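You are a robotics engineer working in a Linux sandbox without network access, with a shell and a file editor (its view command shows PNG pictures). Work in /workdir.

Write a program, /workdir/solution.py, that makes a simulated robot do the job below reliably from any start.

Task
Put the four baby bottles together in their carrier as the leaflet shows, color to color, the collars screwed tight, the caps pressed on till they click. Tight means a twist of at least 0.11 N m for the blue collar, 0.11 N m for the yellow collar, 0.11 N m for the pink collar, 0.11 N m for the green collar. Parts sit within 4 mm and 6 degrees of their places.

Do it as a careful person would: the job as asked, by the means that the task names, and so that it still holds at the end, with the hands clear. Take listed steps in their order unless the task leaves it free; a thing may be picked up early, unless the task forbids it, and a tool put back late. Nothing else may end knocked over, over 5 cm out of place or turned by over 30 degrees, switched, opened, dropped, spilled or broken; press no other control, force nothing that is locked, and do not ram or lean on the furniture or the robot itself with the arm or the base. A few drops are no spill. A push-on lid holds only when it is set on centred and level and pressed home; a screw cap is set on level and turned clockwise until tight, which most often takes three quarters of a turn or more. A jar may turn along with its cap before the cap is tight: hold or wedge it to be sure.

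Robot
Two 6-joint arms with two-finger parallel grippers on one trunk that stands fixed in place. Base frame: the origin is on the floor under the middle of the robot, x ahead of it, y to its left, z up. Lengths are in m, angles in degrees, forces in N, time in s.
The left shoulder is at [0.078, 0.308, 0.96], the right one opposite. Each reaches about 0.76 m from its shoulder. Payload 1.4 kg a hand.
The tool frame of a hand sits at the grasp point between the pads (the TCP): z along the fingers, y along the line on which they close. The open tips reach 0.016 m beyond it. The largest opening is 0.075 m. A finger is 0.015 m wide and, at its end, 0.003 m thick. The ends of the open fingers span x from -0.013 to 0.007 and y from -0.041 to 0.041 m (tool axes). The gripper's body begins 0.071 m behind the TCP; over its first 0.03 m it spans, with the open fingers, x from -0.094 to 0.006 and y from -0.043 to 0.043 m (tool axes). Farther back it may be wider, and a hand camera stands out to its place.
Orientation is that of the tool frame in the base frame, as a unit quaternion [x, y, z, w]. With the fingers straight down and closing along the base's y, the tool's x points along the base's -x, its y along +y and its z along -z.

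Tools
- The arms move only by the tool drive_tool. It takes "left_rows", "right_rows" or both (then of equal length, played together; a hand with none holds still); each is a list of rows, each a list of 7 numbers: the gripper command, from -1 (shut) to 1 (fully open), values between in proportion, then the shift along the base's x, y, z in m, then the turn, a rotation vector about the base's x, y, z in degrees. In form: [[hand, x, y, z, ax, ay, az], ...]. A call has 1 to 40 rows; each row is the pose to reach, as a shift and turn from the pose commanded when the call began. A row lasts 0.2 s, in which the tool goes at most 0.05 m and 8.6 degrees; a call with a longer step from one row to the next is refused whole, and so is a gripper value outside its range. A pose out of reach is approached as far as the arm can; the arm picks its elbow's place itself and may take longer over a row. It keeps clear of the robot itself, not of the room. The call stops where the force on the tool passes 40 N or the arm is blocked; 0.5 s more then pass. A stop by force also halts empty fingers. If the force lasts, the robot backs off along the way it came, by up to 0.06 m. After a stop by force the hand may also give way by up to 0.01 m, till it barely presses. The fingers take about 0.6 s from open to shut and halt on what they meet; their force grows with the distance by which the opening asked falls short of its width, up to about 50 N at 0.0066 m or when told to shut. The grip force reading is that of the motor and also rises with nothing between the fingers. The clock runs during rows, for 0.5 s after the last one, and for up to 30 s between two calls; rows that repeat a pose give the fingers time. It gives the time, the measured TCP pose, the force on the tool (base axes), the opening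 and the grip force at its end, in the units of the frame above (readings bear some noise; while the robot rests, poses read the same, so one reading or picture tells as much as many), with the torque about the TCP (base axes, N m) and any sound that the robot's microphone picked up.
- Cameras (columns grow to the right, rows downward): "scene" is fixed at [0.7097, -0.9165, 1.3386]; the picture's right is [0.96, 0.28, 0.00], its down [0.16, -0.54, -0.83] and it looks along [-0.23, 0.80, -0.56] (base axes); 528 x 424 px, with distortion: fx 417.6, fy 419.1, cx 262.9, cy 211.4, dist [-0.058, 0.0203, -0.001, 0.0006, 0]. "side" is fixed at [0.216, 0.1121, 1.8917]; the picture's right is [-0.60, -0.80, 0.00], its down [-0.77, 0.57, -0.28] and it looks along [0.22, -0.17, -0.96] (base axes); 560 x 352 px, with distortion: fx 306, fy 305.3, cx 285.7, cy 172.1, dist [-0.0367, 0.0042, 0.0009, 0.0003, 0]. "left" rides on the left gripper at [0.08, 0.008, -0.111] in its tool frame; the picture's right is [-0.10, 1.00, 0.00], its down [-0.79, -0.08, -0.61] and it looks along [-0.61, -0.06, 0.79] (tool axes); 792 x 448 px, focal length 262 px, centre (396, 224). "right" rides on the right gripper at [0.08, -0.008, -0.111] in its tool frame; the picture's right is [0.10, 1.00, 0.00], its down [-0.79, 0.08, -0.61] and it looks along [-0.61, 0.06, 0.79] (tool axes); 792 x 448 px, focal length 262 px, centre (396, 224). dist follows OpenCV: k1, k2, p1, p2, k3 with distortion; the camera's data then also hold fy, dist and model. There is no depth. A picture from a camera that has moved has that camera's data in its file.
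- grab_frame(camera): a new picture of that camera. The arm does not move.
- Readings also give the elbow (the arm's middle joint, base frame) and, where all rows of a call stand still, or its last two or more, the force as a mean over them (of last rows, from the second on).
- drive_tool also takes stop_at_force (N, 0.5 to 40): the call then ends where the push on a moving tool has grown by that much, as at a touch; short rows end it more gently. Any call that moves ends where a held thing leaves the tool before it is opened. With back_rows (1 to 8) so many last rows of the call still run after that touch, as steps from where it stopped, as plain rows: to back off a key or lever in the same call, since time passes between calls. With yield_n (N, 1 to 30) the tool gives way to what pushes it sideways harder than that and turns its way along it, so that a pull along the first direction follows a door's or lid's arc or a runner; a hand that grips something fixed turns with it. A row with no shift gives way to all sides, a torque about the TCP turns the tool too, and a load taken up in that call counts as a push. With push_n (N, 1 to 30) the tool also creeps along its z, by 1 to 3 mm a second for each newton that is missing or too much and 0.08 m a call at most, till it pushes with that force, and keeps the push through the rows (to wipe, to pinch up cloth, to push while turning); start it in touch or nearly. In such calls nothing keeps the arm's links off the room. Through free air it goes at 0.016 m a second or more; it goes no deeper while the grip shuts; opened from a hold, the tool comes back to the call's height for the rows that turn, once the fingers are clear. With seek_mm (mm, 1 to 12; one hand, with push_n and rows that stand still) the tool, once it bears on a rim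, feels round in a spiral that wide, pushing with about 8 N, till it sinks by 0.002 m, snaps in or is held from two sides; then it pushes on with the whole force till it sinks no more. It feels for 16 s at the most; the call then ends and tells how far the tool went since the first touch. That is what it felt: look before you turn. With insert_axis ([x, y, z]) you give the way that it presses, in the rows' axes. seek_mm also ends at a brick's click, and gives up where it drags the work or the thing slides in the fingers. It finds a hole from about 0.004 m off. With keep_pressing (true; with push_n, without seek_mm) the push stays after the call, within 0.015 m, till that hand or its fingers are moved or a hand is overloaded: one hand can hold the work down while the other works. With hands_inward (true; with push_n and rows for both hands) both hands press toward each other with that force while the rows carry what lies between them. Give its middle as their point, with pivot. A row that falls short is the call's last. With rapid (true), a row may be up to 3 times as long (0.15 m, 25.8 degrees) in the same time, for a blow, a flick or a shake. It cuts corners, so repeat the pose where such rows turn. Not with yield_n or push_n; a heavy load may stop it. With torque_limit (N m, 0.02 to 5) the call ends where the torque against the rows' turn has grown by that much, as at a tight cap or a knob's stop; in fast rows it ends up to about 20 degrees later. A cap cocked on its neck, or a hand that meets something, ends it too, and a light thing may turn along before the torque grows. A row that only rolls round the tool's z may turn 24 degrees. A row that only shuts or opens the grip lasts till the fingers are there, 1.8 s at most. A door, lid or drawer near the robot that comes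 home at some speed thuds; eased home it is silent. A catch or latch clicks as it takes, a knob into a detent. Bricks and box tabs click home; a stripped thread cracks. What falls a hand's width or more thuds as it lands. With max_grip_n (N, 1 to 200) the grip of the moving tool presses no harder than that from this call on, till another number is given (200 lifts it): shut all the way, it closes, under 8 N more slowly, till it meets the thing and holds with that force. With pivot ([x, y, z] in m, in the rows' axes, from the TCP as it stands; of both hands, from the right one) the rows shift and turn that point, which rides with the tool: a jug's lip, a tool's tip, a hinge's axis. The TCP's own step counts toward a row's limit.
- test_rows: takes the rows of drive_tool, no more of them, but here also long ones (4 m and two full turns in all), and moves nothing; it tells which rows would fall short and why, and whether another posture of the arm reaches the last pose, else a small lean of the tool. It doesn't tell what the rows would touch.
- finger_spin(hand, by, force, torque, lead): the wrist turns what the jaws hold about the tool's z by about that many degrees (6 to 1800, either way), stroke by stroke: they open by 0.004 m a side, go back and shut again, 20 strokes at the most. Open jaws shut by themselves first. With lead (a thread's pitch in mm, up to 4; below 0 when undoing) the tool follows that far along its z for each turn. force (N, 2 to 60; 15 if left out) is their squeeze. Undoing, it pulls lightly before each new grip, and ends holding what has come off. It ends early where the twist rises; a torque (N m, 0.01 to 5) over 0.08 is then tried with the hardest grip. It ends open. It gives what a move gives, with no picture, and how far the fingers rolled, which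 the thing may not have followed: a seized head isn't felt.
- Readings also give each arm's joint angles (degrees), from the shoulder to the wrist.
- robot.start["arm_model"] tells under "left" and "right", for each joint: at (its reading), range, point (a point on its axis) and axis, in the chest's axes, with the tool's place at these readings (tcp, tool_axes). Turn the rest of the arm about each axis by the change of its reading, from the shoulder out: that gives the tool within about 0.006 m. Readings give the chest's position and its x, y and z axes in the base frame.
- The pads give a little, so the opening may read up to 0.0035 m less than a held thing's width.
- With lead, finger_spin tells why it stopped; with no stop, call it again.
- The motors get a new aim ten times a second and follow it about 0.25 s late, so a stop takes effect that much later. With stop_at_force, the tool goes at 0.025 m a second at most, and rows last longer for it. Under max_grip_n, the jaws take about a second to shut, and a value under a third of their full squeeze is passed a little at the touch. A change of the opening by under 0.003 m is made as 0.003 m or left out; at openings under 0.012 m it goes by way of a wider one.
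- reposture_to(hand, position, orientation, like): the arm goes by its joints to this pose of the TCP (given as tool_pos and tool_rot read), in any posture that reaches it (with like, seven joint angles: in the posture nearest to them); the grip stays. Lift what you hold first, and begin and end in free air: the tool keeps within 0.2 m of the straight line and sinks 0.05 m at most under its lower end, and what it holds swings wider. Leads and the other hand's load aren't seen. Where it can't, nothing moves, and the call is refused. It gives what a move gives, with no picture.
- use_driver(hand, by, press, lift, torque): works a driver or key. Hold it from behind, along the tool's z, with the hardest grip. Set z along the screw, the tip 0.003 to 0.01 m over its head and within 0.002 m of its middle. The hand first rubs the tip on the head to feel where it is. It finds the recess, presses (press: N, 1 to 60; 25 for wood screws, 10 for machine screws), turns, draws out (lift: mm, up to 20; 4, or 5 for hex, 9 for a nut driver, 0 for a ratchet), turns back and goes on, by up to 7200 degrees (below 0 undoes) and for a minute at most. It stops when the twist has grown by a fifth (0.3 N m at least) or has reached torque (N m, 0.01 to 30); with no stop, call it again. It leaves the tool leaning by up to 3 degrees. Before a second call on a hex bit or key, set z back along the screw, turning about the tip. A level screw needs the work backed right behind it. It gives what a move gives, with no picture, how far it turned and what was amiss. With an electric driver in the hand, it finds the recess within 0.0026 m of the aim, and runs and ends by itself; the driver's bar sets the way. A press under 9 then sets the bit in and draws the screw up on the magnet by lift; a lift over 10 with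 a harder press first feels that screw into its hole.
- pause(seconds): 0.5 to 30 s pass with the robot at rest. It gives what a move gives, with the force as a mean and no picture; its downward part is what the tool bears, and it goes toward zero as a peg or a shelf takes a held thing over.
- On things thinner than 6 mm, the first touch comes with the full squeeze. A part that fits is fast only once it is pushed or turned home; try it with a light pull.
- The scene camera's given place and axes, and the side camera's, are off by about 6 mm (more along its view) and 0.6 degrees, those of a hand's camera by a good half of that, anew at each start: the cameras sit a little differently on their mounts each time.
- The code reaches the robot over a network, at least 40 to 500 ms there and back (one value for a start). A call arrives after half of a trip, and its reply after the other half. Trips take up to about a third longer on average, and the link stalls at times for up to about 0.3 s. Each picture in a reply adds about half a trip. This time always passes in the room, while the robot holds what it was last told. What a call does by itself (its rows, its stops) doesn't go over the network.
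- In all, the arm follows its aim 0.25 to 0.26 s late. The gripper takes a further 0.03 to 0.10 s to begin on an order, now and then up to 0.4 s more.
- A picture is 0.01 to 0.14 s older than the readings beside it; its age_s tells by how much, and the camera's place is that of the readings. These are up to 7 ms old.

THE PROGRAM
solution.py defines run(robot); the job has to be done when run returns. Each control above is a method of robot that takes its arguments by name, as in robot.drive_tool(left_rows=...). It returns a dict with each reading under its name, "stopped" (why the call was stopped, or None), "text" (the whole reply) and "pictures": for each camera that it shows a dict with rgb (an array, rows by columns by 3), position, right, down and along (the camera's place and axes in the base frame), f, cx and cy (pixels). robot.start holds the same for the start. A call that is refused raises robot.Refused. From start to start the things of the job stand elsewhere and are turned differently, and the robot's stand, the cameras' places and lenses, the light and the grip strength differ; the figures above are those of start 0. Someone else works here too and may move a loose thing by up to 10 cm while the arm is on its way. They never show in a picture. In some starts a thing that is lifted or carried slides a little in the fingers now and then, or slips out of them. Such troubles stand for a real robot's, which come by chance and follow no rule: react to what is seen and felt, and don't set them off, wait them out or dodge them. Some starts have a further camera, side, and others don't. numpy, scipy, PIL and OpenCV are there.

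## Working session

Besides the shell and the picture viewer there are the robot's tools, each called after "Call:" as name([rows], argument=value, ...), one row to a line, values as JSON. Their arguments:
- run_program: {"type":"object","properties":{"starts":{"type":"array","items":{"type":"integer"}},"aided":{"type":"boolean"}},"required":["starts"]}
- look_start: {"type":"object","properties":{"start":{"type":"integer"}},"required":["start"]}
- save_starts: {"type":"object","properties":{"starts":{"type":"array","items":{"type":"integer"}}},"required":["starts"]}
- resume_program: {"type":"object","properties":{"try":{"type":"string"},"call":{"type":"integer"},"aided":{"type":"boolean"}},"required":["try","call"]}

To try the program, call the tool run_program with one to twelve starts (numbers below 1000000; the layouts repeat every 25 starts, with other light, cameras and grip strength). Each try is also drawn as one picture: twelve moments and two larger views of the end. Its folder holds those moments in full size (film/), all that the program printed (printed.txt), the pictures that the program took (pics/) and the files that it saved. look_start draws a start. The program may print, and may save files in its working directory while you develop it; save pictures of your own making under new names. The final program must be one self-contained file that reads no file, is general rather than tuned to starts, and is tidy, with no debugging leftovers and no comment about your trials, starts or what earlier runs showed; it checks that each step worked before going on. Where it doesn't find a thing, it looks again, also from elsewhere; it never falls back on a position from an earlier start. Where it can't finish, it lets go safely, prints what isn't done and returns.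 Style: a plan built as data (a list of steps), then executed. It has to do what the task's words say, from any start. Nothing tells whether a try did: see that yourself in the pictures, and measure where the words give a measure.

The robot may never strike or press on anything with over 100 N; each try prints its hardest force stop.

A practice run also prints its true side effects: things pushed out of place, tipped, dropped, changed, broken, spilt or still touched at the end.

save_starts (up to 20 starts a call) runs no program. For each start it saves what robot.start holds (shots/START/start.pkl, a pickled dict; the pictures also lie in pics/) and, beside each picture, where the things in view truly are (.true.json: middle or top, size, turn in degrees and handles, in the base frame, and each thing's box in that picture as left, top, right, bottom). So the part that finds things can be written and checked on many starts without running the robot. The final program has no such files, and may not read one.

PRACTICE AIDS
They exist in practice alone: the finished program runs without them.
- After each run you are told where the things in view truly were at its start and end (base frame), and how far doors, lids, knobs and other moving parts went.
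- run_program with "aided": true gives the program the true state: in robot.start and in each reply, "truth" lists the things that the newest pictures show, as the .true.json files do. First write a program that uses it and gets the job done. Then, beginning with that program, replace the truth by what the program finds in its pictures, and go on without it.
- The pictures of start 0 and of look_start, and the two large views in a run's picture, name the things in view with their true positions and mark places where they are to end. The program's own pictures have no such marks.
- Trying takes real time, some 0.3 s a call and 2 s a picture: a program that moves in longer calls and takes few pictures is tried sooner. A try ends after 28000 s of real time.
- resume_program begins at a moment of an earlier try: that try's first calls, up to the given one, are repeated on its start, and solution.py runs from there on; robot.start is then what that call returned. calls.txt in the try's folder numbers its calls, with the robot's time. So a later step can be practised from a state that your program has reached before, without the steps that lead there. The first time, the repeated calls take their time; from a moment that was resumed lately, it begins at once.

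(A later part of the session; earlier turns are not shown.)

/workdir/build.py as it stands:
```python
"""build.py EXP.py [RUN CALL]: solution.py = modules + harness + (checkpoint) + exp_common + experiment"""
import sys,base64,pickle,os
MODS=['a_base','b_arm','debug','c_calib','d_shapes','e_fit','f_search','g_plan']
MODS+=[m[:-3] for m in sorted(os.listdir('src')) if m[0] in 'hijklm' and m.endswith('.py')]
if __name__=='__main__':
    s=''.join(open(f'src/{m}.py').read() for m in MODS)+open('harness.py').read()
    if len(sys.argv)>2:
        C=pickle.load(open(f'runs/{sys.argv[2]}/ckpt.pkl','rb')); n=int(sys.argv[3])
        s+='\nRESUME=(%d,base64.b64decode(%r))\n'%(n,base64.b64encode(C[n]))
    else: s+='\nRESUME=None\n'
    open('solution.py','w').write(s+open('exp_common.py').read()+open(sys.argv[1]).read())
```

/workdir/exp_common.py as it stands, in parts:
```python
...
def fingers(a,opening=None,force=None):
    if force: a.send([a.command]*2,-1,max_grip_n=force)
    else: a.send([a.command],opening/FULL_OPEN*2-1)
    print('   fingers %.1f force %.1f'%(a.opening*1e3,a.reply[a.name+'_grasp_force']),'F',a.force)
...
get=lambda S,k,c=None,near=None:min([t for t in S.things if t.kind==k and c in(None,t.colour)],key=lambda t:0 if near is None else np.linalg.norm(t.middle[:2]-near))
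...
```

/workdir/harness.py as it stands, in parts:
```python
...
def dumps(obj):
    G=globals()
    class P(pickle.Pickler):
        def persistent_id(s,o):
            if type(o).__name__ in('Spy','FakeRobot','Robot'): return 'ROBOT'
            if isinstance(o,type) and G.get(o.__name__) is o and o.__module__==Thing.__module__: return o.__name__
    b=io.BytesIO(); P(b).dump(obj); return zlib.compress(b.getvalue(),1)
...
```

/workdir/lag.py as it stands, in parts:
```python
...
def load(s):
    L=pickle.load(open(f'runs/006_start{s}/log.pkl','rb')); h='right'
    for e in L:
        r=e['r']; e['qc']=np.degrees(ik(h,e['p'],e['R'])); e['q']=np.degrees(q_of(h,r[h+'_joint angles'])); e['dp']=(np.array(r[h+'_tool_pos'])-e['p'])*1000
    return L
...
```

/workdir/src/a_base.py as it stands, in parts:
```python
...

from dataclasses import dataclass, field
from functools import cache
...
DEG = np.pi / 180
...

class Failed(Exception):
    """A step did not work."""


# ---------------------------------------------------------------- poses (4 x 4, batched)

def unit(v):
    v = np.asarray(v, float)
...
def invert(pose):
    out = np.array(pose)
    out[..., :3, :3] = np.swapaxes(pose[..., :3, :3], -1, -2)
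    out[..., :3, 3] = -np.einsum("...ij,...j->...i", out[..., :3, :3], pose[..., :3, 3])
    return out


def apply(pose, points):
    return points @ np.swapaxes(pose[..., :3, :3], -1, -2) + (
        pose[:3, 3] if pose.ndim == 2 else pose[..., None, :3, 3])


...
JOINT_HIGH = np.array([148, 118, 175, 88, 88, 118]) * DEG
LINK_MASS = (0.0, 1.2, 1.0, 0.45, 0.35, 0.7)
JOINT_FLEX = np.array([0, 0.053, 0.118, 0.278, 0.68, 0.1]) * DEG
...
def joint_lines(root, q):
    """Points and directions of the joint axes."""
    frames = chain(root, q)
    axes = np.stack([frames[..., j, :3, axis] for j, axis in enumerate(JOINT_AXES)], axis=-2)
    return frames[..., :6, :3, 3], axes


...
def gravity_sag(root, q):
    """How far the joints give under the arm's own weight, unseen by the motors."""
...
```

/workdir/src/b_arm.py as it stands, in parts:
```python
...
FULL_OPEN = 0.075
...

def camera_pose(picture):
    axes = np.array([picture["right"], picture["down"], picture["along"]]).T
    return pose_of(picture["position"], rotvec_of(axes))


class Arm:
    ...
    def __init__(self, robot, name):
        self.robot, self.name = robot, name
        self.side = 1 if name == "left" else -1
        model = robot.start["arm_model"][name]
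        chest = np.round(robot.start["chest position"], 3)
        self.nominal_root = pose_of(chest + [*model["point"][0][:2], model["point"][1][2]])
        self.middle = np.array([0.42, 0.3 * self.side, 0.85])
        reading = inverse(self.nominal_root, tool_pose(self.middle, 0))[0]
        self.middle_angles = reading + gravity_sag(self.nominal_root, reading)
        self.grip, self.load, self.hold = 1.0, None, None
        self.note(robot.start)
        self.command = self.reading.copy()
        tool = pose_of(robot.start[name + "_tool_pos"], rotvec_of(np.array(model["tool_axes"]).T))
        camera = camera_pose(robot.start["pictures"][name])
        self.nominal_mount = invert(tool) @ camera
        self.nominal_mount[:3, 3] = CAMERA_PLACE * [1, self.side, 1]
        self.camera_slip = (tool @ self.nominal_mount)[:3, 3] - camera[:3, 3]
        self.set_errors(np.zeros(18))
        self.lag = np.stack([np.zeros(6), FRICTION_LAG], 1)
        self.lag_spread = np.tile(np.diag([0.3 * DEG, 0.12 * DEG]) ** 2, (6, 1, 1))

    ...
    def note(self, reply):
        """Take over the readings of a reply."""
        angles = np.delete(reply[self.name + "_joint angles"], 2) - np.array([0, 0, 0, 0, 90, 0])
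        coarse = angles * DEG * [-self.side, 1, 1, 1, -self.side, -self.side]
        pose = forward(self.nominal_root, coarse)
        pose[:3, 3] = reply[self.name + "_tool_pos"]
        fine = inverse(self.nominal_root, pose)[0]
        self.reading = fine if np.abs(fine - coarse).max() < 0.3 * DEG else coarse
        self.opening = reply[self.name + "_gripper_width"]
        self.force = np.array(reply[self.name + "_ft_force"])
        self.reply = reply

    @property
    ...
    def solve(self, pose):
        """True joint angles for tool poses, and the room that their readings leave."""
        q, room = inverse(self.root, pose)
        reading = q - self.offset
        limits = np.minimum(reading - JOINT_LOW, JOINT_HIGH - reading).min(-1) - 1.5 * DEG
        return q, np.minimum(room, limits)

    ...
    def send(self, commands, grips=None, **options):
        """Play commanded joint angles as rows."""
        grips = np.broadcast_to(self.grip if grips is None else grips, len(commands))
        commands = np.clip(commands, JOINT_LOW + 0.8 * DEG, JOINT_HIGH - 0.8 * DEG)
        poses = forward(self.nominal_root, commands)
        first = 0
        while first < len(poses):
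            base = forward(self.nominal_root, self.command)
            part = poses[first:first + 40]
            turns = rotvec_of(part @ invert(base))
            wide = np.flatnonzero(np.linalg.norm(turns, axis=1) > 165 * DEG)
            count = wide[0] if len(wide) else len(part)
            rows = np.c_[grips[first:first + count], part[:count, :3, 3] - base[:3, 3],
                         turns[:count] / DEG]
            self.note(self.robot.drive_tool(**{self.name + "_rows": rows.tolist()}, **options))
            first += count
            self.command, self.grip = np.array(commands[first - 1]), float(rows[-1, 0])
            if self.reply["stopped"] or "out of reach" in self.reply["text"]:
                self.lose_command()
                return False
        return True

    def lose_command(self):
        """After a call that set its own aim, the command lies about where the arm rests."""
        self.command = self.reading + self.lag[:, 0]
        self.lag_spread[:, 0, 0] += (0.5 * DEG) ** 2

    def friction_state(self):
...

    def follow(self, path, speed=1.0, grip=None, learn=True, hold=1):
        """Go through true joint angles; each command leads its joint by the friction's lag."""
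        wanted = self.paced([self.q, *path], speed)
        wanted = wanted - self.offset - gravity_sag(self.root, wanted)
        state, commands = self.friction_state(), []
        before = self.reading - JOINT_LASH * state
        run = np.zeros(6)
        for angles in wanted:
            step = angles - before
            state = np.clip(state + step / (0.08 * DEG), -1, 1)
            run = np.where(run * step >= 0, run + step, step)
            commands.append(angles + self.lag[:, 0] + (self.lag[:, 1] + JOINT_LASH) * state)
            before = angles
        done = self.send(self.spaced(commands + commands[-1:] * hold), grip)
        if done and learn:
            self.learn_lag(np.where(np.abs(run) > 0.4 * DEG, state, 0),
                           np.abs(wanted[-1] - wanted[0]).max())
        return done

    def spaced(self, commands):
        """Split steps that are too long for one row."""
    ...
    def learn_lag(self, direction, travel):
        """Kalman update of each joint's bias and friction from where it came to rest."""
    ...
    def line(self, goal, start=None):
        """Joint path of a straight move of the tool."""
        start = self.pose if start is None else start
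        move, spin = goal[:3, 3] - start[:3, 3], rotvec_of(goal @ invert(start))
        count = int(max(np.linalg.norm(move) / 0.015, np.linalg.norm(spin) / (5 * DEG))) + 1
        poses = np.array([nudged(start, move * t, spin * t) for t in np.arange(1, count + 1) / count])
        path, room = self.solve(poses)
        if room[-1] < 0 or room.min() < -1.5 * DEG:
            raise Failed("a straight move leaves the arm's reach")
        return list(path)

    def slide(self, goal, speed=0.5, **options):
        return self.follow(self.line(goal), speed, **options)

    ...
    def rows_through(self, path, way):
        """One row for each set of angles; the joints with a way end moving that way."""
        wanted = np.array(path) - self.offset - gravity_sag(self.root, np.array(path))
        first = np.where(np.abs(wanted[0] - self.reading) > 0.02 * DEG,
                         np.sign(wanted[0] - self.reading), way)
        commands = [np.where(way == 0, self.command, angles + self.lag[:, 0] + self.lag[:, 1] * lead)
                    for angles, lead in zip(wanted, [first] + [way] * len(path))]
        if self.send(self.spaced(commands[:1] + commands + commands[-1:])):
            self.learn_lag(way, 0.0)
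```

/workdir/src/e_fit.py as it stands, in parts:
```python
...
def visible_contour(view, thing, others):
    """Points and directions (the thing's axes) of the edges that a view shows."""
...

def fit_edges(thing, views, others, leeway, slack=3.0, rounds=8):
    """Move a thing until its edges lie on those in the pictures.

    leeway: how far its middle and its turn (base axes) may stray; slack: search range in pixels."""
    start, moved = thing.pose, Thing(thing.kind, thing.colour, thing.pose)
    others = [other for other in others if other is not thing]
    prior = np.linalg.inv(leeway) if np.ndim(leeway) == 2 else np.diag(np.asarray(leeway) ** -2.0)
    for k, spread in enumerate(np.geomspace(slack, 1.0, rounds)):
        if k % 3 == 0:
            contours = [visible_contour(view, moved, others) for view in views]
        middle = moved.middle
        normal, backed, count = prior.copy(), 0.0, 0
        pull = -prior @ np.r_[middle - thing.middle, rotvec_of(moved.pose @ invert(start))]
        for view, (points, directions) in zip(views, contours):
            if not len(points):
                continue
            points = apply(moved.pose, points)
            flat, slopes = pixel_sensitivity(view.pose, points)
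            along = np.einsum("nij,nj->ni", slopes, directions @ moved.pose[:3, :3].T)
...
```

```bash
cd /workdir; for f in exp2.py exp3.py exp5.py exp7.py exp8.py exp9.py; do echo "=== $f"; cat $f; done
```

```text
=== exp2.py
def arc(a,centre,angle,dz=0,speed=.8,start=None,**k):
    P=a.pose if start is None else start; n=int(abs(angle)/4)+1; C=shift(*centre)
    path=[a.solve(shift(0,0,dz*t)@C@turn(2,angle*DEG*t)@invert(C)@P)[0] for t in np.arange(1,n+1)/n]
    return a.follow(path,speed,learn=False,**k)
def run(robot):
    r,A,S=setup(robot); Lf,a=A
    try:
        car,bot=get(S,'carrier'),get(S,'bottle','blue'); nip=a.load=None; nip=get(S,'nipple',near=(.364,-.022)); tube=get(S,'tube',near=(.364,-.022)); nip.pose=bot.pose@shift(0,0,.12)
        a.slide(nudged(a.pose,UP*.045),.3); stack=[car,bot,tube,nip]
        th=get(S,'collar','blue'); goal=lambda:bot.pose@shift(0,0,.1085)
        g,p,q=plan(S,a,th,goal(),tuple(stack),lambda g:abs(g.pose[0,2])<.01,.06); pick(S,r,a,th,g,p,15)
        T=tool_for(a,goal(),q.pose); travel(S,a,nudged(T,UP*q.length))
        lee=[2*MM,2*MM,.5*MM,.2*DEG,.2*DEG,1*DEG]; v=shot(a,'place hover'); in_hand(S,r,a,v,'hover'); refit(S,r,bot,[v],lee,'base'); refit(S,r,nip,[v],lee,'base')
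        checkpoint(r,S,'hover')
        T=tool_for(a,goal(),q.pose); a.slide(nudged(T,UP*.03),.3); v=shot(a,'entry'); in_hand(S,r,a,v,'entry'); refit(S,r,bot,[v],lee,'base');  refit(S,r,nip,[v],lee,'base')
        T=tool_for(a,goal(),q.pose); tell(a,'entry'); print(T[:3,3]*1e3)
        for h in(.01,.003,-.002,-.007):
            a.slide(nudged(T,UP*h),.1,learn=False); tell(a,f'h{h}'); shot(a,'down',[th]); truths(r,'collar','nipple','bottle')
        checkpoint(r,S,'set on')
        P=nudged(T,UP*-.007); c=goal()[:3,3]
        for k in range(4):
            arc(a,c,-28,start=P); P=shift(*c)@turn(2,-28*DEG)@shift(*-c)@P; tell(a,f'arc{k}'); shot(a,'arc',[th]); truths(r,'collar','bottle')
        checkpoint(r,S,'turned')
    finally: flush()
=== exp3.py
exec_=0
def arc(a,centre,angle,dz=0,speed=.8,start=None,**k):
    P=a.pose if start is None else start; n=int(abs(angle)/4)+1; C=shift(*centre)
    path=[a.solve(shift(0,0,dz*t)@C@turn(2,angle*DEG*t)@invert(C)@P)[0] for t in np.arange(1,n+1)/n]
    return a.follow(path,speed,learn=False,**k)
def run(robot):
    r,A,S=setup(robot); Lf,a=A; th=a.load
    try:
        def see(l): tell(a,l); shot(a,l); truths(r,'collar','blue baby','carrier')
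        a.note(r.drive_tool(right_rows=[[-1,0,0,0,0,0,0]]*8,push_n=20,max_grip_n=30)); see('push')
        for k in range(4):
            a.note(r.drive_tool(right_rows=[[-1,0,0,0,0,0,-7*(i+1)] for i in range(4)],push_n=20)); see('turn')
    finally: flush()
=== exp5.py
K=np.array([80,80,80,10,10,10.])
def thrust(a,q,F):
    p,ax=joint_lines(a.root,q); t=forward(a.root,q)[...,:3,3]
    return (np.cross(ax,t[...,None,:]-p)@-UP)*np.asarray(F)[...,None]
def play(a,poses,F,lead=True,grips=None):
    q=a.solve(np.array(poses))[0]; tau=thrust(a,q,np.broadcast_to(F,len(q)))
    st=np.clip(np.diff(q,axis=0,prepend=q[:1])/(.08*DEG),-1,1); st[0]=st[min(1,len(st)-1)]; st[-1]=st[max(-2,-len(st))]
    c=q-a.offset-gravity_sag(a.root,q)+a.lag[:,0]+st*a.lag[:,1]*lead+tau*(1/K+JOINT_FLEX)
    a.send(c,grips); y=a.reply; d=(a.command-a.reading-a.lag[:,0])*K
    p,ax=joint_lines(a.root,a.q); J=np.c_[np.cross(ax,a.pose[:3,3]-p),ax]; a.est=-np.linalg.solve(J,d-st[-1]*a.lag[:,1]*K)
def run(robot):
    r,A,S=setup(robot); Lf,a=A; th=a.load
    try:
        def see(l):
            y=a.reply; shot(a,l); T={t['name']:t for t in r.truth}; c=T['blue collar']; b=T['blue baby bottle']
            print(r.n,l,a.pose[:3,3]*1e3,'yaw %.1f'%(np.arctan2(-a.pose[1,0],-a.pose[0,0])/DEG),'F',a.force,'M',y['right_moment'],'est',a.est,'col',c['yaw'],c['foot_top_z'][0],c['tilt'],'bot',b['yaw'],'rel',(b['yaw']-c['yaw']+156)%360)
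        P=a.pose; c=(P@a.hold)[:3,3]; P0=tool_pose(P[:3,3],40); a.send([a.command]*2,-1,max_grip_n=30)
        at=lambda ang,dz=0:shift(0,0,dz)@shift(*c)@turn(2,ang*DEG)@shift(*-c)@P0
        for F in(0,10,20): play(a,[at(0)]*4,[F-3,F,F,F] if F else 0); see(f'F{F}')
        ang=0;tot=0
        for stroke in range(3):
            while ang>-100:
                play(a,[at(ang-k*7,-(tot+k*7)/360*.003) for k in(1,2,3,4,4)],20); ang-=28; tot+=28; see('turn')
            dz=-tot/360*.003; play(a,[at(ang,dz)]*4,[13,6,0,0]); see('eased'); play(a,[at(ang,dz)],0,grips=.6); checkpoint(r,S,'open')
            if tot>300: break
            play(a,[at(x,dz) for x in list(np.arange(ang+8,84,8))+[84,84]],0); ang=84; play(a,[at(ang,dz)],0,grips=-1); see('regrip'); play(a,[at(ang,dz)]*4,[7,14,20,20])
    finally: flush()
=== exp7.py
K=np.array([80,80,80,10,10,10.])
def thrust(a,q,F):
    p,ax=joint_lines(a.root,q); t=forward(a.root,q)[...,:3,3]
    return (np.cross(ax,t[...,None,:]-p)@-UP)*np.asarray(F)[...,None]
def play(a,poses,F,lead=True,grips=None):
    q=a.solve(np.array(poses))[0]; tau=thrust(a,q,np.broadcast_to(F,len(q)))
    st=np.clip(np.diff(q,axis=0,prepend=q[:1])/(.08*DEG),-1,1); st[0]=st[min(1,len(st)-1)]; st[-1]=st[max(-2,-len(st))]
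    c=q-a.offset-gravity_sag(a.root,q)+a.lag[:,0]+st*a.lag[:,1]*lead+tau*(1/K+JOINT_FLEX)
    a.send(c,grips); y=a.reply; d=(a.command-a.reading-a.lag[:,0])*K
    p,ax=joint_lines(a.root,a.q); J=np.c_[np.cross(ax,a.pose[:3,3]-p),ax]; a.est=-np.linalg.solve(J,d-st[-1]*a.lag[:,1]*K)
def run(robot):
    r,A,S=setup(robot); Lf,a=A; th=a.load
    try:
        def see(l):
            y=a.reply; shot(a,l); T={t['name']:t for t in r.truth}; c=T['blue collar']; b=T['blue baby bottle']
            print(r.n,l,'%.1f'%(a.pose[2,3]*1e3),'yaw %.1f'%(np.arctan2(-a.pose[1,0],-a.pose[0,0])/DEG),'Fz',a.force[2],'Mz',y['right_moment'][2],'col',c['yaw'],c['foot_top_z'],c['tilt'],'bot',b['yaw'],b['foot_top_z'][0],'rel',(b['yaw']-c['yaw']+156)%360)
        P=a.pose; c=np.array([.362,-.021,0]); P0=tool_pose((.362,-.021,.8765),40)
        at=lambda ang,dz=0:shift(0,0,dz)@shift(*c)@turn(2,ang*DEG)@shift(*-c)@P0
        ang=-112; dz=-.003
        for stroke in range(3):
            play(a,[at(x,dz-.002) for x in list(np.arange(ang+8,84,8))+[84,84]],0); ang=84; play(a,[at(ang,dz)],0,grips=-1); see('regrip'); play(a,[at(ang,dz)]*4,[7,14,20,20]); hi=0
            while ang>-100 and hi<4:
                play(a,[at(ang-k*7,dz) for k in(1,2,3,3)],20); ang-=21; see('turn'); hi+=a.reply['right_moment'][2]>.16
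            dz-=.0015; play(a,[at(ang,dz)]*4,[13,6,0,0]); play(a,[at(ang,dz)],0,grips=.6); see('open'); checkpoint(r,S,'open')
            if hi>2: break
    finally: flush()
=== exp8.py
SIDE=np.zeros(3)
K=np.array([80,80,80,10,10,10.])
def thrust(a,q,F):
    p,ax=joint_lines(a.root,q); t=forward(a.root,q)[...,:3,3]
    return (np.cross(ax,t[...,None,:]-p)@(-UP+SIDE))*np.asarray(F)[...,None]
def play(a,poses,F,lead=True,grips=None):
    q=a.solve(np.array(poses))[0]; tau=thrust(a,q,np.broadcast_to(F,len(q)))
    st=np.clip(np.diff(q,axis=0,prepend=q[:1])/(.08*DEG),-1,1); st[0]=st[min(1,len(st)-1)]; st[-1]=st[max(-2,-len(st))]
    c=q-a.offset-gravity_sag(a.root,q)+a.lag[:,0]+st*a.lag[:,1]*lead+tau*(1/K+JOINT_FLEX)
    a.send(c,grips); y=a.reply; d=(a.command-a.reading-a.lag[:,0])*K
    p,ax=joint_lines(a.root,a.q); J=np.c_[np.cross(ax,a.pose[:3,3]-p),ax]; a.est=-np.linalg.solve(J,d-st[-1]*a.lag[:,1]*K)
def run(robot):
    r,A,S=setup(robot); Lf,a=A; th=a.load
    try:
        def see(l):
            y=a.reply; shot(a,l); T={t['name']:t for t in r.truth}; c=T['blue collar']; b=T['blue baby bottle']
            print(r.n,l,'%.1f'%(a.pose[2,3]*1e3),'yaw %.1f'%(np.arctan2(-a.pose[1,0],-a.pose[0,0])/DEG),'F',a.force,'Mz',y['right_moment'][2],'col',c['yaw'],c['foot_top_z'],c['tilt'],'bot',b['yaw'],b['foot_top_z'][0],'rel',(b['yaw']-c['yaw']+156)%360)
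        P=a.pose; c=np.array([.362,-.021,0]); P0=tool_pose((.362,-.021,.8765),40)
        at=lambda ang,dz=0:shift(0,0,dz)@shift(*c)@turn(2,ang*DEG)@shift(*-c)@P0
        ang=-105; dz=-.006
        play(a,[at(x,dz-.002) for x in list(np.arange(ang+8,84,8))+[84,84]],0); ang=84; play(a,[at(ang,dz)],0,grips=-1); play(a,[at(ang,dz)]*4,[7,14,20,20])
        for F,side,n in((30,0,6),(25,.2,3),(25,.35,3)):
            SIDE[:]=0,0,0; SIDE[0]=side; play(a,[at(ang,dz)]*2,F)
            for k in range(n): play(a,[at(ang-k*7,dz) for k in(1,2,2)],F); ang-=14; see(f'F{F} s{side}')
        dz-=.002; play(a,[at(ang,dz)]*4,[16,8,0,0]); play(a,[at(ang,dz)],0,grips=.6); see('open')
        play(a,[at(x,dz) for x in list(np.arange(ang+8,0,8))+[0,0]],0); a.load=None; a.slide(nudged(at(0,dz),UP*.06),.3)
        bot=get(S,'bottle','blue'); col=get(S,'collar','blue'); col.pose=bot.pose@shift(0,0,.107); stack=[get(S,'carrier'),bot,col,get(S,'nipple',near=(.364,-.022)),get(S,'tube',near=(.364,-.022))]
        checkpoint(r,S,'clear'); th=get(S,'cap','blue'); goal=lambda:bot.pose@shift(0,0,.1195)
        g,p,q=plan(S,a,th,goal(),tuple(stack),lambda g:True,.05); pick(S,r,a,th,g,p,12)
        T=tool_for(a,goal(),q.pose); travel(S,a,nudged(T,UP*q.length))
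        lee=[2*MM,2*MM,.5*MM,.2*DEG,.2*DEG,1*DEG]; v=shot(a,'place hover'); in_hand(S,r,a,v,'hover'); refit(S,r,bot,[v],lee,'base')
        T=tool_for(a,goal(),q.pose); a.slide(nudged(T,UP*.012),.3); tell(a); a.slide(nudged(T,UP*-.002),.1); tell(a); shot(a,'on'); truths(r,'cap','collar'); checkpoint(r,S,'cap on'); print(T[:3,3])
    finally: flush()
=== exp9.py
SIDE=np.zeros(3)
K=np.array([80,80,80,10,10,10.])
def thrust(a,q,F):
    p,ax=joint_lines(a.root,q); t=forward(a.root,q)[...,:3,3]
    return (np.cross(ax,t[...,None,:]-p)@(-UP+SIDE))*np.asarray(F)[...,None]
def play(a,poses,F,lead=True,grips=None):
    q=a.solve(np.array(poses))[0]; tau=thrust(a,q,np.broadcast_to(F,len(q)))
    st=np.clip(np.diff(q,axis=0,prepend=q[:1])/(.08*DEG),-1,1); st[0]=st[min(1,len(st)-1)]; st[-1]=st[max(-2,-len(st))]
    c=q-a.offset-gravity_sag(a.root,q)+a.lag[:,0]+st*a.lag[:,1]*lead+tau*(1/K+JOINT_FLEX)
    a.send(c,grips); y=a.reply; d=(a.command-a.reading-a.lag[:,0])*K
    p,ax=joint_lines(a.root,a.q); J=np.c_[np.cross(ax,a.pose[:3,3]-p),ax]; a.est=-np.linalg.solve(J,d-st[-1]*a.lag[:,1]*K)
def run(robot):
    r,A,S=setup(robot); Lf,a=A; th=a.load
    try:
        def see(l):
            y=a.reply; shot(a,l); T={t['name']:t for t in r.truth}; c=T['blue bottle cap']
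            print(r.n,l,a.pose[:3,3]*1e3,'F',a.force,'w %.1f'%(a.opening*1e3),'cap',c['centre'],c['foot_top_z'],c['tilt'])
        P=a.pose; play(a,[P],0,grips=.7); see('open'); a.load=None
        cap=get(S,'cap','blue'); cap.pose=get(S,'bottle','blue').pose@shift(0,0,.125); top=apply(cap.pose,np.array([0,0,.05]))
        T=tool_pose(top,43,10)@shift(0,0,-.0165); a.slide(nudged(P,UP*.05),.4); a.slide(nudged(T,UP*.008),.4); a.send([a.command],.008/FULL_OPEN*2-1); see('over'); checkpoint(r,S,'over')
        a.slide(T,.1); see('touch')
        for F in(4,8,12,16,20,24,28):
            play(a,[T]*3,F); see(f'F{F}')
            if 'click' in a.reply['text']: break
        play(a,[T]*4,[F*.6,F*.3,0,0]); a.slide(nudged(T,UP*.02),.3); see('up'); checkpoint(r,S,'pressed')
        car=get(S,'carrier'); w=apply(car.pose,np.array([-.041,0,0])); a.slide(tool_pose(w+[0,0,.21],45,15),.5,grip=1)
    finally: flush()
```

View /workdir/start0/pics/000_scene.png

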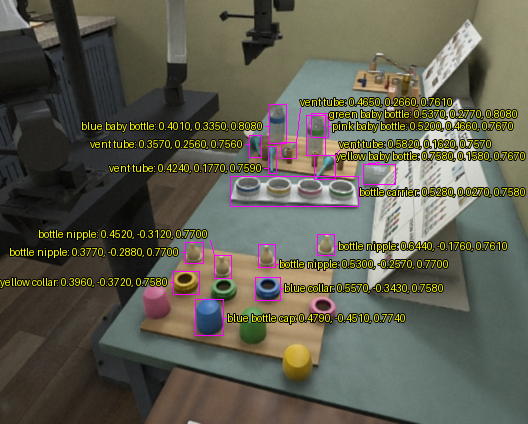

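```bash
cd /workdir; ls tmp | head -80; ls runs; cat truth.py; python - <<'E'
import json
d=json.load(open('shots/0/pics/000_scene.true.json')) if __import__('os').path.exists('shots/0/pics/000_scene.true.json') else None
print(json.dumps(d)[:2500])
E
cat t29.py t28.py t27.py
```

```text
a.png
b.png
c16.png
c21.png
colours.pkl
e.py
g16.png
g21.png
kin.pkl
mask.png
o1
o2
003_start0
004_start0
005_start0
005_start1
005_start2
006_start1
006_start2
006_start3
006_start4
007_start2
007_start5
008_start2
009_start0
009_start1
010_start1
011_start16
011_start21
012_start100
012_start101
012_start102
012_start103
012_start104
012_start105
012_start106
012_start107
012_start108
012_start109
012_start110
012_start111
013_start111
014_start111
015_start111
016_start111
017_start111
018_start111
019_start111
020_start111
021_start111
022_start111
import json,glob,numpy as np
def truth(i):
    out=[]
    for f in sorted(glob.glob(f'shots/{i}/pics/*.true.json')):
        for t in json.load(open(f))['things']:
            if not any(o['name']==t['name'] and np.allclose(o['centre'],t['centre'],atol=1e-4) for o in out): out.append(t)
    return out
if __name__=='__main__':
  for i in range(25):
    T=truth(i)
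    print('---',i,len(T))
    print('; '.join(f"{t['name'].replace('baby ','').replace('bottle ','')} {t['centre'][0]:.2f},{t['centre'][1]:.2f},{t['centre'][2]:.3f} y{t['yaw']:.0f} t{t['tilt']}" for t in sorted(T,key=lambda t:t['name'].split()[-1])))
{"time_s": 0.0, "things": [{"name": "bottle carrier", "centre": [0.528, 0.027, 0.758], "size": [0.33, 0.09, 0.036], "yaw": 11.0, "tilt": 0, "foot_top_z": [0.74, 0.776], "box": [230, 176, 358, 206]}, {"name": "blue baby bottle", "centre": [0.401, 0.335, 0.808], "size": [0.052, 0.053, 0.118], "yaw": -90.0, "tilt": 0, "foot_top_z": [0.749, 0.867], "box": [269, 104, 286, 143]}, {"name": "vent tube", "centre": [0.465, 0.266, 0.761], "size": [0.036, 0.036, 0.114], "yaw": 4.0, "tilt": 82, "foot_top_z": [0.728, 0.794], "box": [281, 142, 296, 158]}, {"name": "bottle nipple", "centre": [0.377, -0.288, 0.77], "size": [0.035, 0.035, 0.042], "yaw": 158.0, "tilt": 0, "foot_top_z": [0.749, 0.791], "box": [185, 242, 203, 263]}, {"name": "yellow baby bottle", "centre": [0.758, 0.158, 0.767], "size": [0.052, 0.053, 0.118], "yaw": 90.0, "tilt": 90, "foot_top_z": [0.738, 0.795], "box": [363, 164, 395, 184]}, {"name": "vent tube", "centre": [0.582, 0.162, 0.757], "size": [0.036, 0.036, 0.114], "yaw": 162.0, "tilt": 77, "foot_top_z": [0.724, 0.79], "box": [314, 155, 335, 179]}, {"name": "bottle nipple", "centre": [0.452, -0.312, 0.77], "size": [0.035, 0.035, 0.042], "yaw": -179.0, "tilt": 0, "foot_top_z": [0.749, 0.791], "box": [214, 255, 231, 278]}, {"name": "pink baby bottle", "centre": [0.52, 0.466, 0.767], "size": [0.052, 0.053, 0.118], "yaw": 179.0, "tilt": 90, "foot_top_z": [0.732, 0.801], "box": [311, 113, 328, 137]}, {"name": "vent tube", "centre": [0.424, 0.177, 0.759], "size": [0.036, 0.036, 0.114], "yaw": -161.0, "tilt": 80, "foot_top_z":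 [0.728, 0.79], "box": [268, 146, 276, 173]}, {"name": "bottle nipple", "centre": [0.53, -0.257, 0.77], "size": [0.035, 0.035, 0.042], "yaw": 77.0, "tilt": 0, "foot_top_z": [0.749, 0.791], "box": [258, 244, 275, 267]}, {"name": "green baby bottle", "centre": [0.537, 0.277, 0.808], "size": [0.052, 0.053, 0.118], "yaw": -91.0, "tilt": 0, "foot_top_z": [0.749, 0.867], "box": [306, 115, 325, 155]}, {"name": "vent tube", "centre": [0.357, 0.256, 0.756], "size": [0.036, 0.036, 0.114], "yaw": -156.0, "tilt": 87, "foot_top_z": [0.735, 0.777], "box": [249, 135, 261, 157]}, {"name": "bottle nipple", "centre": [0.644, -0.176, 0.761], "size": [0.035, 0.035, 0.042], "yaw": 90.0, "tilt": 0, "foot_top_z": [0.74, 0.782], "box": [317, 234, 334, 255]}, {"name": "blue collar", "centre": [0.557, -0.343, 0.758], "size": [0.048, 0.049, 0.019], "yaw": -174.0, "tilt": 0, "foot_top_z": [0.749, 0.768], "box": [255, 277, 280, 300]}, {"name": "blue bottle cap",
from dev import *
from build import MODS
L=lib(*MODS); from lib import *
for p in DEV:
    A,V,X=calibrated(L,p,layout(p)); K=things(L,p); V=V[:28]
    Y=X[(X[:,0]>.2)&(X[:,0]<.65)&(X[:,1]>-.5)&(X[:,1]<.55)&(X[:,2]>.6)]; h=np.histogram(Y[:,2],np.arange(.728,.77,.003))[0]
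    pts=[]
    for t in K:
        if t.kind in('board','carrier'):
            f=fit_edges(t,best_views(t,V,[o for o in K if o is not t],10),K,[4*MM]*3+[1*DEG]*3,4,9); pts.append(apply(f.pose,t.shape.rim*[1,1,0])[::len(t.shape.rim)//12])
    P=np.concatenate(pts); M=np.c_[P[:,:2]-[.45,0],np.ones(len(P))]; c=np.linalg.lstsq(M,P[:,2],rcond=None)[0]
    print(p[-3:],h,'slope',c[:2]/DEG,'z %.1f'%(c[2]*1e3),'res %.1f'%((M@c-P[:,2]).std()*1e3),'each',np.array([(q[:,2].mean()-.74)*1e3 for q in pts]))
from dev import *
from build import MODS
from maps import draw
from montage import montage
import cv2
L=lib(*MODS); ims=[]
for p in DEV:
    A,V,X=calibrated(L,p,layout(p)); V=V[:28]
    for a in A: a.palette=L.learn_palette([v for v in V if v.arm is a],.74)
    vo=L.Votes(V,(.12,-.66,.74),np.array([.86,.86,.744])); m=cv2.morphologyEx((vo.share[L.TABLE][0]>55).astype(np.uint8),cv2.MORPH_OPEN,np.ones((5,5)))
    P=vo.floor[m>0][:,:2]; hull=cv2.convexHull(P.astype(np.float32))[:,0]
    ims.append(draw(L,things(L,p)+[L.leaflet_among(X,.74,V)],str(layout(p)),hull=hull))
cv2.imwrite('tmp/a.png',montage(ims,3))
from dev import *
from build import MODS
L=lib(*MODS); DEG=L.DEG
A=[L.Arm(FakeRobot(0),n) for n in('left','right')]
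def stroke(a,xy,lean,z=.862,room=2):
    ang=np.arange(-180,181,4); g=L.turn(1,np.pi-lean*DEG)@L.shift(0,0,-.0165)
    P=L.shift(*xy,z)@L.turn(2,ang*DEG)@L.shift(.008*np.sin(lean*DEG))@g; ok=a.solve(P)[1]>room*DEG; best=n=0
    for o in np.r_[ok,ok]: n=n+1 if o else 0; best=max(best,n)
    return min(best,90)*4
if __name__=='__main__':
  for k in range(25):
    c=true_things(L,k)[0]; W=L.apply(c.pose,c.shape.places); s=f'{k:2d} {c.pose[:2,3]} yaw {c.t["yaw"]:5.0f} '
    for w in W:
        a=min(A,key=lambda a:np.linalg.norm(a.root[:2,3]-w[:2])); d=[np.linalg.norm(b.root[:2,3]-w[:2]) for b in A]
        s+=f'| {min(d):.2f}/{max(d):.2f} '+' '.join('%3d'%stroke(a,w[:2],l) for l in(0,15,30,45))
    print(s)
  a=A[0]
  for r in np.arange(.2,.66,.03): print('%.2f'%r,[stroke(a,a.root[:2,3]+[r,0],l) for l in(0,7.5,15,22.5,30,37.5,45,60)])
```

```bash
cd /workdir; mkdir -p bak && cp -r src bak/src_2030; python - <<'E'
import pickle
for run in ('017_start111','022_start111','021_start111'):
    P,R=pickle.load(open(f'runs/{run}/log.pkl','rb'))
    for n,name,k,o in R:
        if o.get('stopped') or 'heard' in o['text']:
            print(run,n,name,list(o)); print(o['text']); print('STOPPED',o['stopped']); break
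E
grep -rn "reposture_to" --include=*.py . | grep -v bak | head; grep -h -i "reposture" runs/*/calls.txt | head -5; cat runs/022_start111/printed.txt | tail -20; ls runs/022_start111
```

```text
017_start111 98 drive_tool ['stopped', 'text', 'time_s', 'left_tool_pos', 'left_tool_rot', 'left_ft_force', 'left_mean force', 'left_moment', 'left_gripper_width', 'left_grasp_force', 'left_joint angles', 'left_elbow', 'right_tool_pos', 'right_tool_rot', 'right_ft_force', 'right_mean force', 'right_moment', 'right_gripper_width', 'right_grasp_force', 'right_joint angles', 'right_elbow', "right joints allow a turn about the tool's z of", 'chest position', 'chest axes', 'stops so far', 'stopped in row 1 (right hand)']
time_s: 152.5
left_tool_pos: [0.2436, 0.4345, 0.9828]
left_tool_rot: [-0.113, 0.993, 0.028, 0.029]
left_ft_force: [0.2, -0.3, 0.3]
left_mean force: [0.62, 0.38, 0.73]
left_moment: [0.03, 0.02, 0.02]
left_gripper_width: 0.0356
left_grasp_force: 0.0
left_joint angles: [-31.6, -4.9, 0.0, 108.2, 72.3, 91.4, -18.6]
left_elbow: [0.058, 0.299, 1.223]
right_tool_pos: [0.3607, -0.0115, 0.8515]
right_tool_rot: [0.59, 0.807, 0.023, -0.019]
right_ft_force: [-0.9, -0.4, 0.3]
right_mean force: [-0.37, -3.88, 18.45]
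right_moment: [0.03, -0.06, -0.02]
right_gripper_width: 0.0596
right_grasp_force: 0.0
right_joint angles: [37.0, 31.5, 0.0, 94.8, 51.8, 87.2, 109.4]
right_elbow: [0.1858, -0.205, 1.185]
right joints allow a turn about the tool's z of: [0.0, -230.0]
chest position: [0.0, -0.0001, 0.96]
chest axes: [[1.0, 0.0, 0.0], [0.0, 1.0, 0.0], [0.0, 0.0, 1.0]]
stops so far: 1, the hardest at 40 N
stopped in row 1 (right hand): the force on the tool passed its limit at 40 N (the readings are from after the stop); the commanded pose is now the measured one
STOPPED stopped in row 1 (right hand): the force on the tool passed its limit at 40 N (the readings are from after the stop); the commanded pose is now the measured one
022_start111 307 drive_tool ['stopped', 'text', 'time_s', 'left_tool_pos', 'left_tool_rot', 'left_ft_force', 'left_mean force', 'left_moment', 'left_gripper_width', 'left_grasp_force', 'left_joint angles', 'left_elbow', 'right_tool_pos', 'right_tool_rot', 'right_ft_force', 'right_mean force', 'right_moment', 'right_gripper_width', 'right_grasp_force', 'right_joint angles', 'right_elbow', "right joints allow a turn about the tool's z of", 'chest position', 'chest axes', 'heard']
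time_s: 405.8
left_tool_pos: [0.2433, 0.4339, 0.9835]
left_tool_rot: [-0.117, 0.992, 0.027, 0.032]
left_ft_force: [1.1, -0.2, 0.1]
left_mean force: [0.18, -0.22, 0.34]
left_moment: [-0.01, 0.01, -0.02]
left_gripper_width: 0.0356
left_grasp_force: 0.1
left_joint angles: [-31.7, -5.2, 0.0, 108.2, 72.3, 91.2, -18.4]
left_elbow: [0.057, 0.298, 1.223]
right_tool_pos: [0.3541, -0.0175, 0.9359]
right_tool_rot: [-0.355, 0.93, 0.045, 0.079]
right_ft_force: [-1.1, -2.4, 13.8]
right_mean force: [-0.25, -0.24, 12.95]
right_moment: [-0.08, 0.0, 0.0]
right_gripper_width: 0.0088
right_grasp_force: 0.0
right_joint angles: [43.2, 31.0, 0.0, 74.2, 64.5, 88.7, 1.5]
right_elbow: [0.174, -0.1929, 1.1859]
right joints allow a turn about the tool's z of: [120.0, -120.0]
chest position: [-0.0001, -0.0001, 0.96]
chest axes: [[1.0, 0.0, 0.0002], [0.0, 1.0, 0.0], [-0.0002, 0.0, 1.0]]
heard: snap
STOPPED None
./runs/005_start1/solution.py:42:            robot.reposture_to(hand='right',position=[0.25,-0.45,0.98],orientation=[0,1,0,0])
./runs/005_start1/solution.py:49:            try: robot.reposture_to(hand=h,position=list(p),orientation=list(Ro.from_matrix(R).as_quat()))
./runs/005_start1/solution.py:52:        robot.reposture_to(hand=h,position=[0.25,0.45*s,0.98],orientation=[0,1,0,0])
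./runs/006_start2/solution.py:41:    r=robot.reposture_to(hand=h,position=list(p),orientation=list(Ro.from_matrix(R).as_quat()))
./runs/003_start0/solution.py:12:            r=robot.reposture_to(hand=h,position=list(p),orientation=list(R.as_quat()))
./runs/006_start3/solution.py:41:    r=robot.reposture_to(hand=h,position=list(p),orientation=list(Ro.from_matrix(R).as_quat()))
./runs/006_start1/solution.py:41:    r=robot.reposture_to(hand=h,position=list(p),orientation=list(Ro.from_matrix(R).as_quat()))
./runs/006_start4/solution.py:41:    r=robot.reposture_to(hand=h,position=list(p),orientation=list(Ro.from_matrix(R).as_quat()))
./runs/004_start0/solution.py:8:            r=robot.reposture_to(hand=h,position=list(p),orientation=list(R.as_quat()))
./runs/005_start2/solution.py:42:            robot.reposture_to(hand='right',position=[0.25,-0.45,0.98],orientation=[0,1,0,0])
2 3.1 s reposture_to
4 5.1 s reposture_to
6 6.9 s reposture_to
8 9.1 s reposture_to
10 11.2 s reposture_to
294 open [356.63 -22.74 900.53] F [ 1.6 -0.8  0.5] w 64.2 cap [0.364, -0.022, 0.897] [0.872, 0.922] 0
298 over [359.49 -22.48 950.9 ] F [0.9 0.3 0.5] w 10.3 cap [0.364, -0.022, 0.897] [0.872, 0.922] 0
CKPT 298 t396 over
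300 touch [358.4  -21.53 940.39] F [-1.  -1.7 -0.2] w 8.8 cap [0.364, -0.022, 0.897] [0.872, 0.922] 0
302 F4 [356.45 -22.51 936.19] F [0.5 0.8 2.2] w 8.8 cap [0.363, -0.022, 0.897] [0.872, 0.922] 0
304 F8 [356.67 -23.5  934.96] F [ 1.2 -0.1  5.6] w 8.8 cap [0.363, -0.022, 0.896] [0.871, 0.922] 1
306 F12 [354.8  -24.52 933.46] F [-0.3 -1.5  8.9] w 8.8 cap [0.362, -0.023, 0.896] [0.87, 0.922] 2
   # 307 t406 heard: snap
308 F16 [355.42 -24.35 932.35] F [-1.1 -2.4 13.8] w 8.8 cap [0.362, -0.023, 0.895] [0.87, 0.921] 1
310 F20 [355.29 -24.44 931.62] F [ 1.3  1.5 18.1] w 8.8 cap [0.362, -0.023, 0.895] [0.87, 0.921] 1
312 F24 [354.43 -24.55 930.55] F [ 0.4  0.5 21. ] w 8.8 cap [0.362, -0.023, 0.895] [0.87, 0.921] 1
314 F28 [352.76 -24.99 928.85] F [-1.2 -1.6 24.1] w 8.8 cap [0.362, -0.023, 0.895] [0.87, 0.921] 1
317 up [357.86 -21.21 961.75] F [-0.3 -0.3 -1.9] w 8.8 cap [0.363, -0.022, 0.895] [0.87, 0.92] 0
CKPT 317 t415 pressed
calls.txt
ckpt.pkl
film
film.png
log.pkl
pics
printed.txt
sent.pkl
solution.py
```

```bash
cd /workdir; python - <<'E'
import re
def sub(f,a,b,n=1):
    s=open(f).read(); assert s.count(a)>=1,(f,a); open(f,'w').write(s.replace(a,b) if n==0 else s.replace(a,b,n))
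f='src/a_base.py'
sub(f,'''class Failed(Exception):
    """A step did not work."""
''','''class Failed(Exception):
    """A step did not work, and things may not be where they were."""


class Hindered(Failed):
    """A step cannot be done as planned; nothing was disturbed."""
''')
sub(f,'''LINK_MASS =''','''JOINT_STIFFNESS = np.array([80, 80, 80, 10, 10, 10])
LINK_MASS =''')
sub(f,'from dataclasses import dataclass, field','from collections import Counter\nfrom dataclasses import dataclass, field, replace')
f='src/b_arm.py'
sub(f,'''            if self.reply["stopped"] or "out of reach" in self.reply["text"]:
                self.lose_command()
                return False
        return True

    def lose_command(self):
        """After a call that set its own aim, the command lies about where the arm rests."""
        self.command = self.reading + self.lag[:, 0]
        self.lag_spread[:, 0, 0] += (0.5 * DEG) ** 2
''','''            self.heard += self.reply.get("heard") or ""
            if self.reply["stopped"] or "out of reach" in self.reply["text"]:
                self.command = self.reading.copy()
                self.lag_spread[:, 0, 0] += (0.5 * DEG) ** 2
                raise Failed(self.reply["stopped"] or "a move fell short")

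    def open_to(self, opening):
        """Take the strain off the arm and set the fingers."""
        eased = self.reading + self.lag[:, 0]
        rows = self.spaced([eased, eased])
        self.send(rows + [eased], [self.grip] * len(rows) + [grip_for(opening)])

    def shut(self, force):
        self.send([self.command] * 3, -1, max_grip_n=force)
''')
sub(f,'self.grip, self.load, self.hold = 1.0, None, None','self.grip, self.load, self.hold, self.heard = 1.0, None, None, ""')
sub(f,'''        done = self.send(self.spaced(commands + commands[-1:] * hold), grip)
        if done and learn:
            self.learn_lag(np.where(np.abs(run) > 0.4 * DEG, state, 0),
                           np.abs(wanted[-1] - wanted[0]).max())
        return done
''','''        self.send(self.spaced(commands + commands[-1:]), grip)
        if learn:
            self.learn_lag(np.where(np.abs(run) > 0.4 * DEG, state, 0), np.abs(wanted[-1] - wanted[0]).max())

    def bear(self, poses, forces):
        """Go through poses in contact, one a row, pushing with forces (base axes) through the soft joints."""
        q = self.solve(poses)[0]
        points, axes = joint_lines(self.root, q)
        torques = (np.cross(axes, poses[:, None, :3, 3] - points) * np.reshape(forces, (-1, 1, 3))).sum(-1)
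        state, leads = np.zeros(6), []
        for step in np.diff(q, axis=0, prepend=q[:1]):
            state = np.clip(state + step / (0.08 * DEG), -1, 1)
            leads.append(self.lag[:, 0] + self.lag[:, 1] * state)
        self.send(self.spaced(q - self.offset - gravity_sag(self.root, q) + leads
                              + torques * (1 / JOINT_STIFFNESS + JOINT_FLEX)))
''')
sub(f,'def follow(self, path, speed=1.0, grip=None, learn=True, hold=1):','def follow(self, path, speed=1.0, grip=None, learn=True):')
sub(f,'''        if self.send(self.spaced(commands[:1] + commands + commands[-1:])):
            self.learn_lag(way, 0.0)''','''        self.send(self.spaced(commands[:1] + commands + commands[-1:]))
        self.learn_lag(way, 0.0)''')
sub(f,'''        return self.follow(self.line(goal), speed, **options)''','''        self.follow(self.line(goal), speed, **options)''')
sub(f,'''raise Failed("a straight move leaves the arm's reach")''','''raise Hindered("a straight move leaves the arm's reach")''')
sub(f,'''        self.force = np.array(reply[self.name + "_ft_force"])
''','''        self.force = np.array(reply[self.name + "_ft_force"])
        self.moment = np.array(reply[self.name + "_moment"])
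''')
sub(f,'''def camera_pose(picture):''','''def grip_for(opening):
    return 2 * opening / FULL_OPEN - 1


def camera_pose(picture):''')
f='src/c_calib.py'
s=open(f).read(); s=''.join(l for l in s.splitlines(True) if 'DEBUG' not in l); open(f,'w').write(s)
f='src/e_fit.py'
sub(f,'''def fit_edges(thing, views, others, leeway, slack=3.0, rounds=8):
    """Move a thing until its edges lie on those in the pictures.
''','''def joint_contour(view, thing, riders, others):
    """The visible edges of a thing and of those that ride on it, in the thing's axes."""
    points, directions = [], []
    for member in [thing, *riders]:
        own, place = visible_contour(view, member, [thing, *riders, *others]), invert(thing.pose) @ member.pose
        points.append(apply(place, own[0]))
        directions.append(own[1] @ place[:3, :3].T)
    return np.concatenate(points), np.concatenate(directions)


def fit_edges(thing, views, others, leeway, slack=3.0, rounds=8, riders=()):
    """Move a thing, with those that ride on it, until its edges lie on those in the pictures.
''')
sub(f,'''    others = [other for other in others if other is not thing]
    prior''','''    others = [other for other in others if other is not thing and other not in riders]
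    prior''')
sub(f,'''            contours = [visible_contour(view, moved, others) for view in views]
''','''            carried = [replace(rider, pose=moved.pose @ invert(start) @ rider.pose) for rider in riders]
            contours = [joint_contour(view, moved, carried, others) for view in views]
''')
E
python - <<'E'
import pickle
P,R=pickle.load(open('/workdir/runs/022_start111/log.pkl','rb'))
for n,name,k,o in R:
    if 'heard' in o: print(repr(o['heard']))
E
```

```text
'snap'
```

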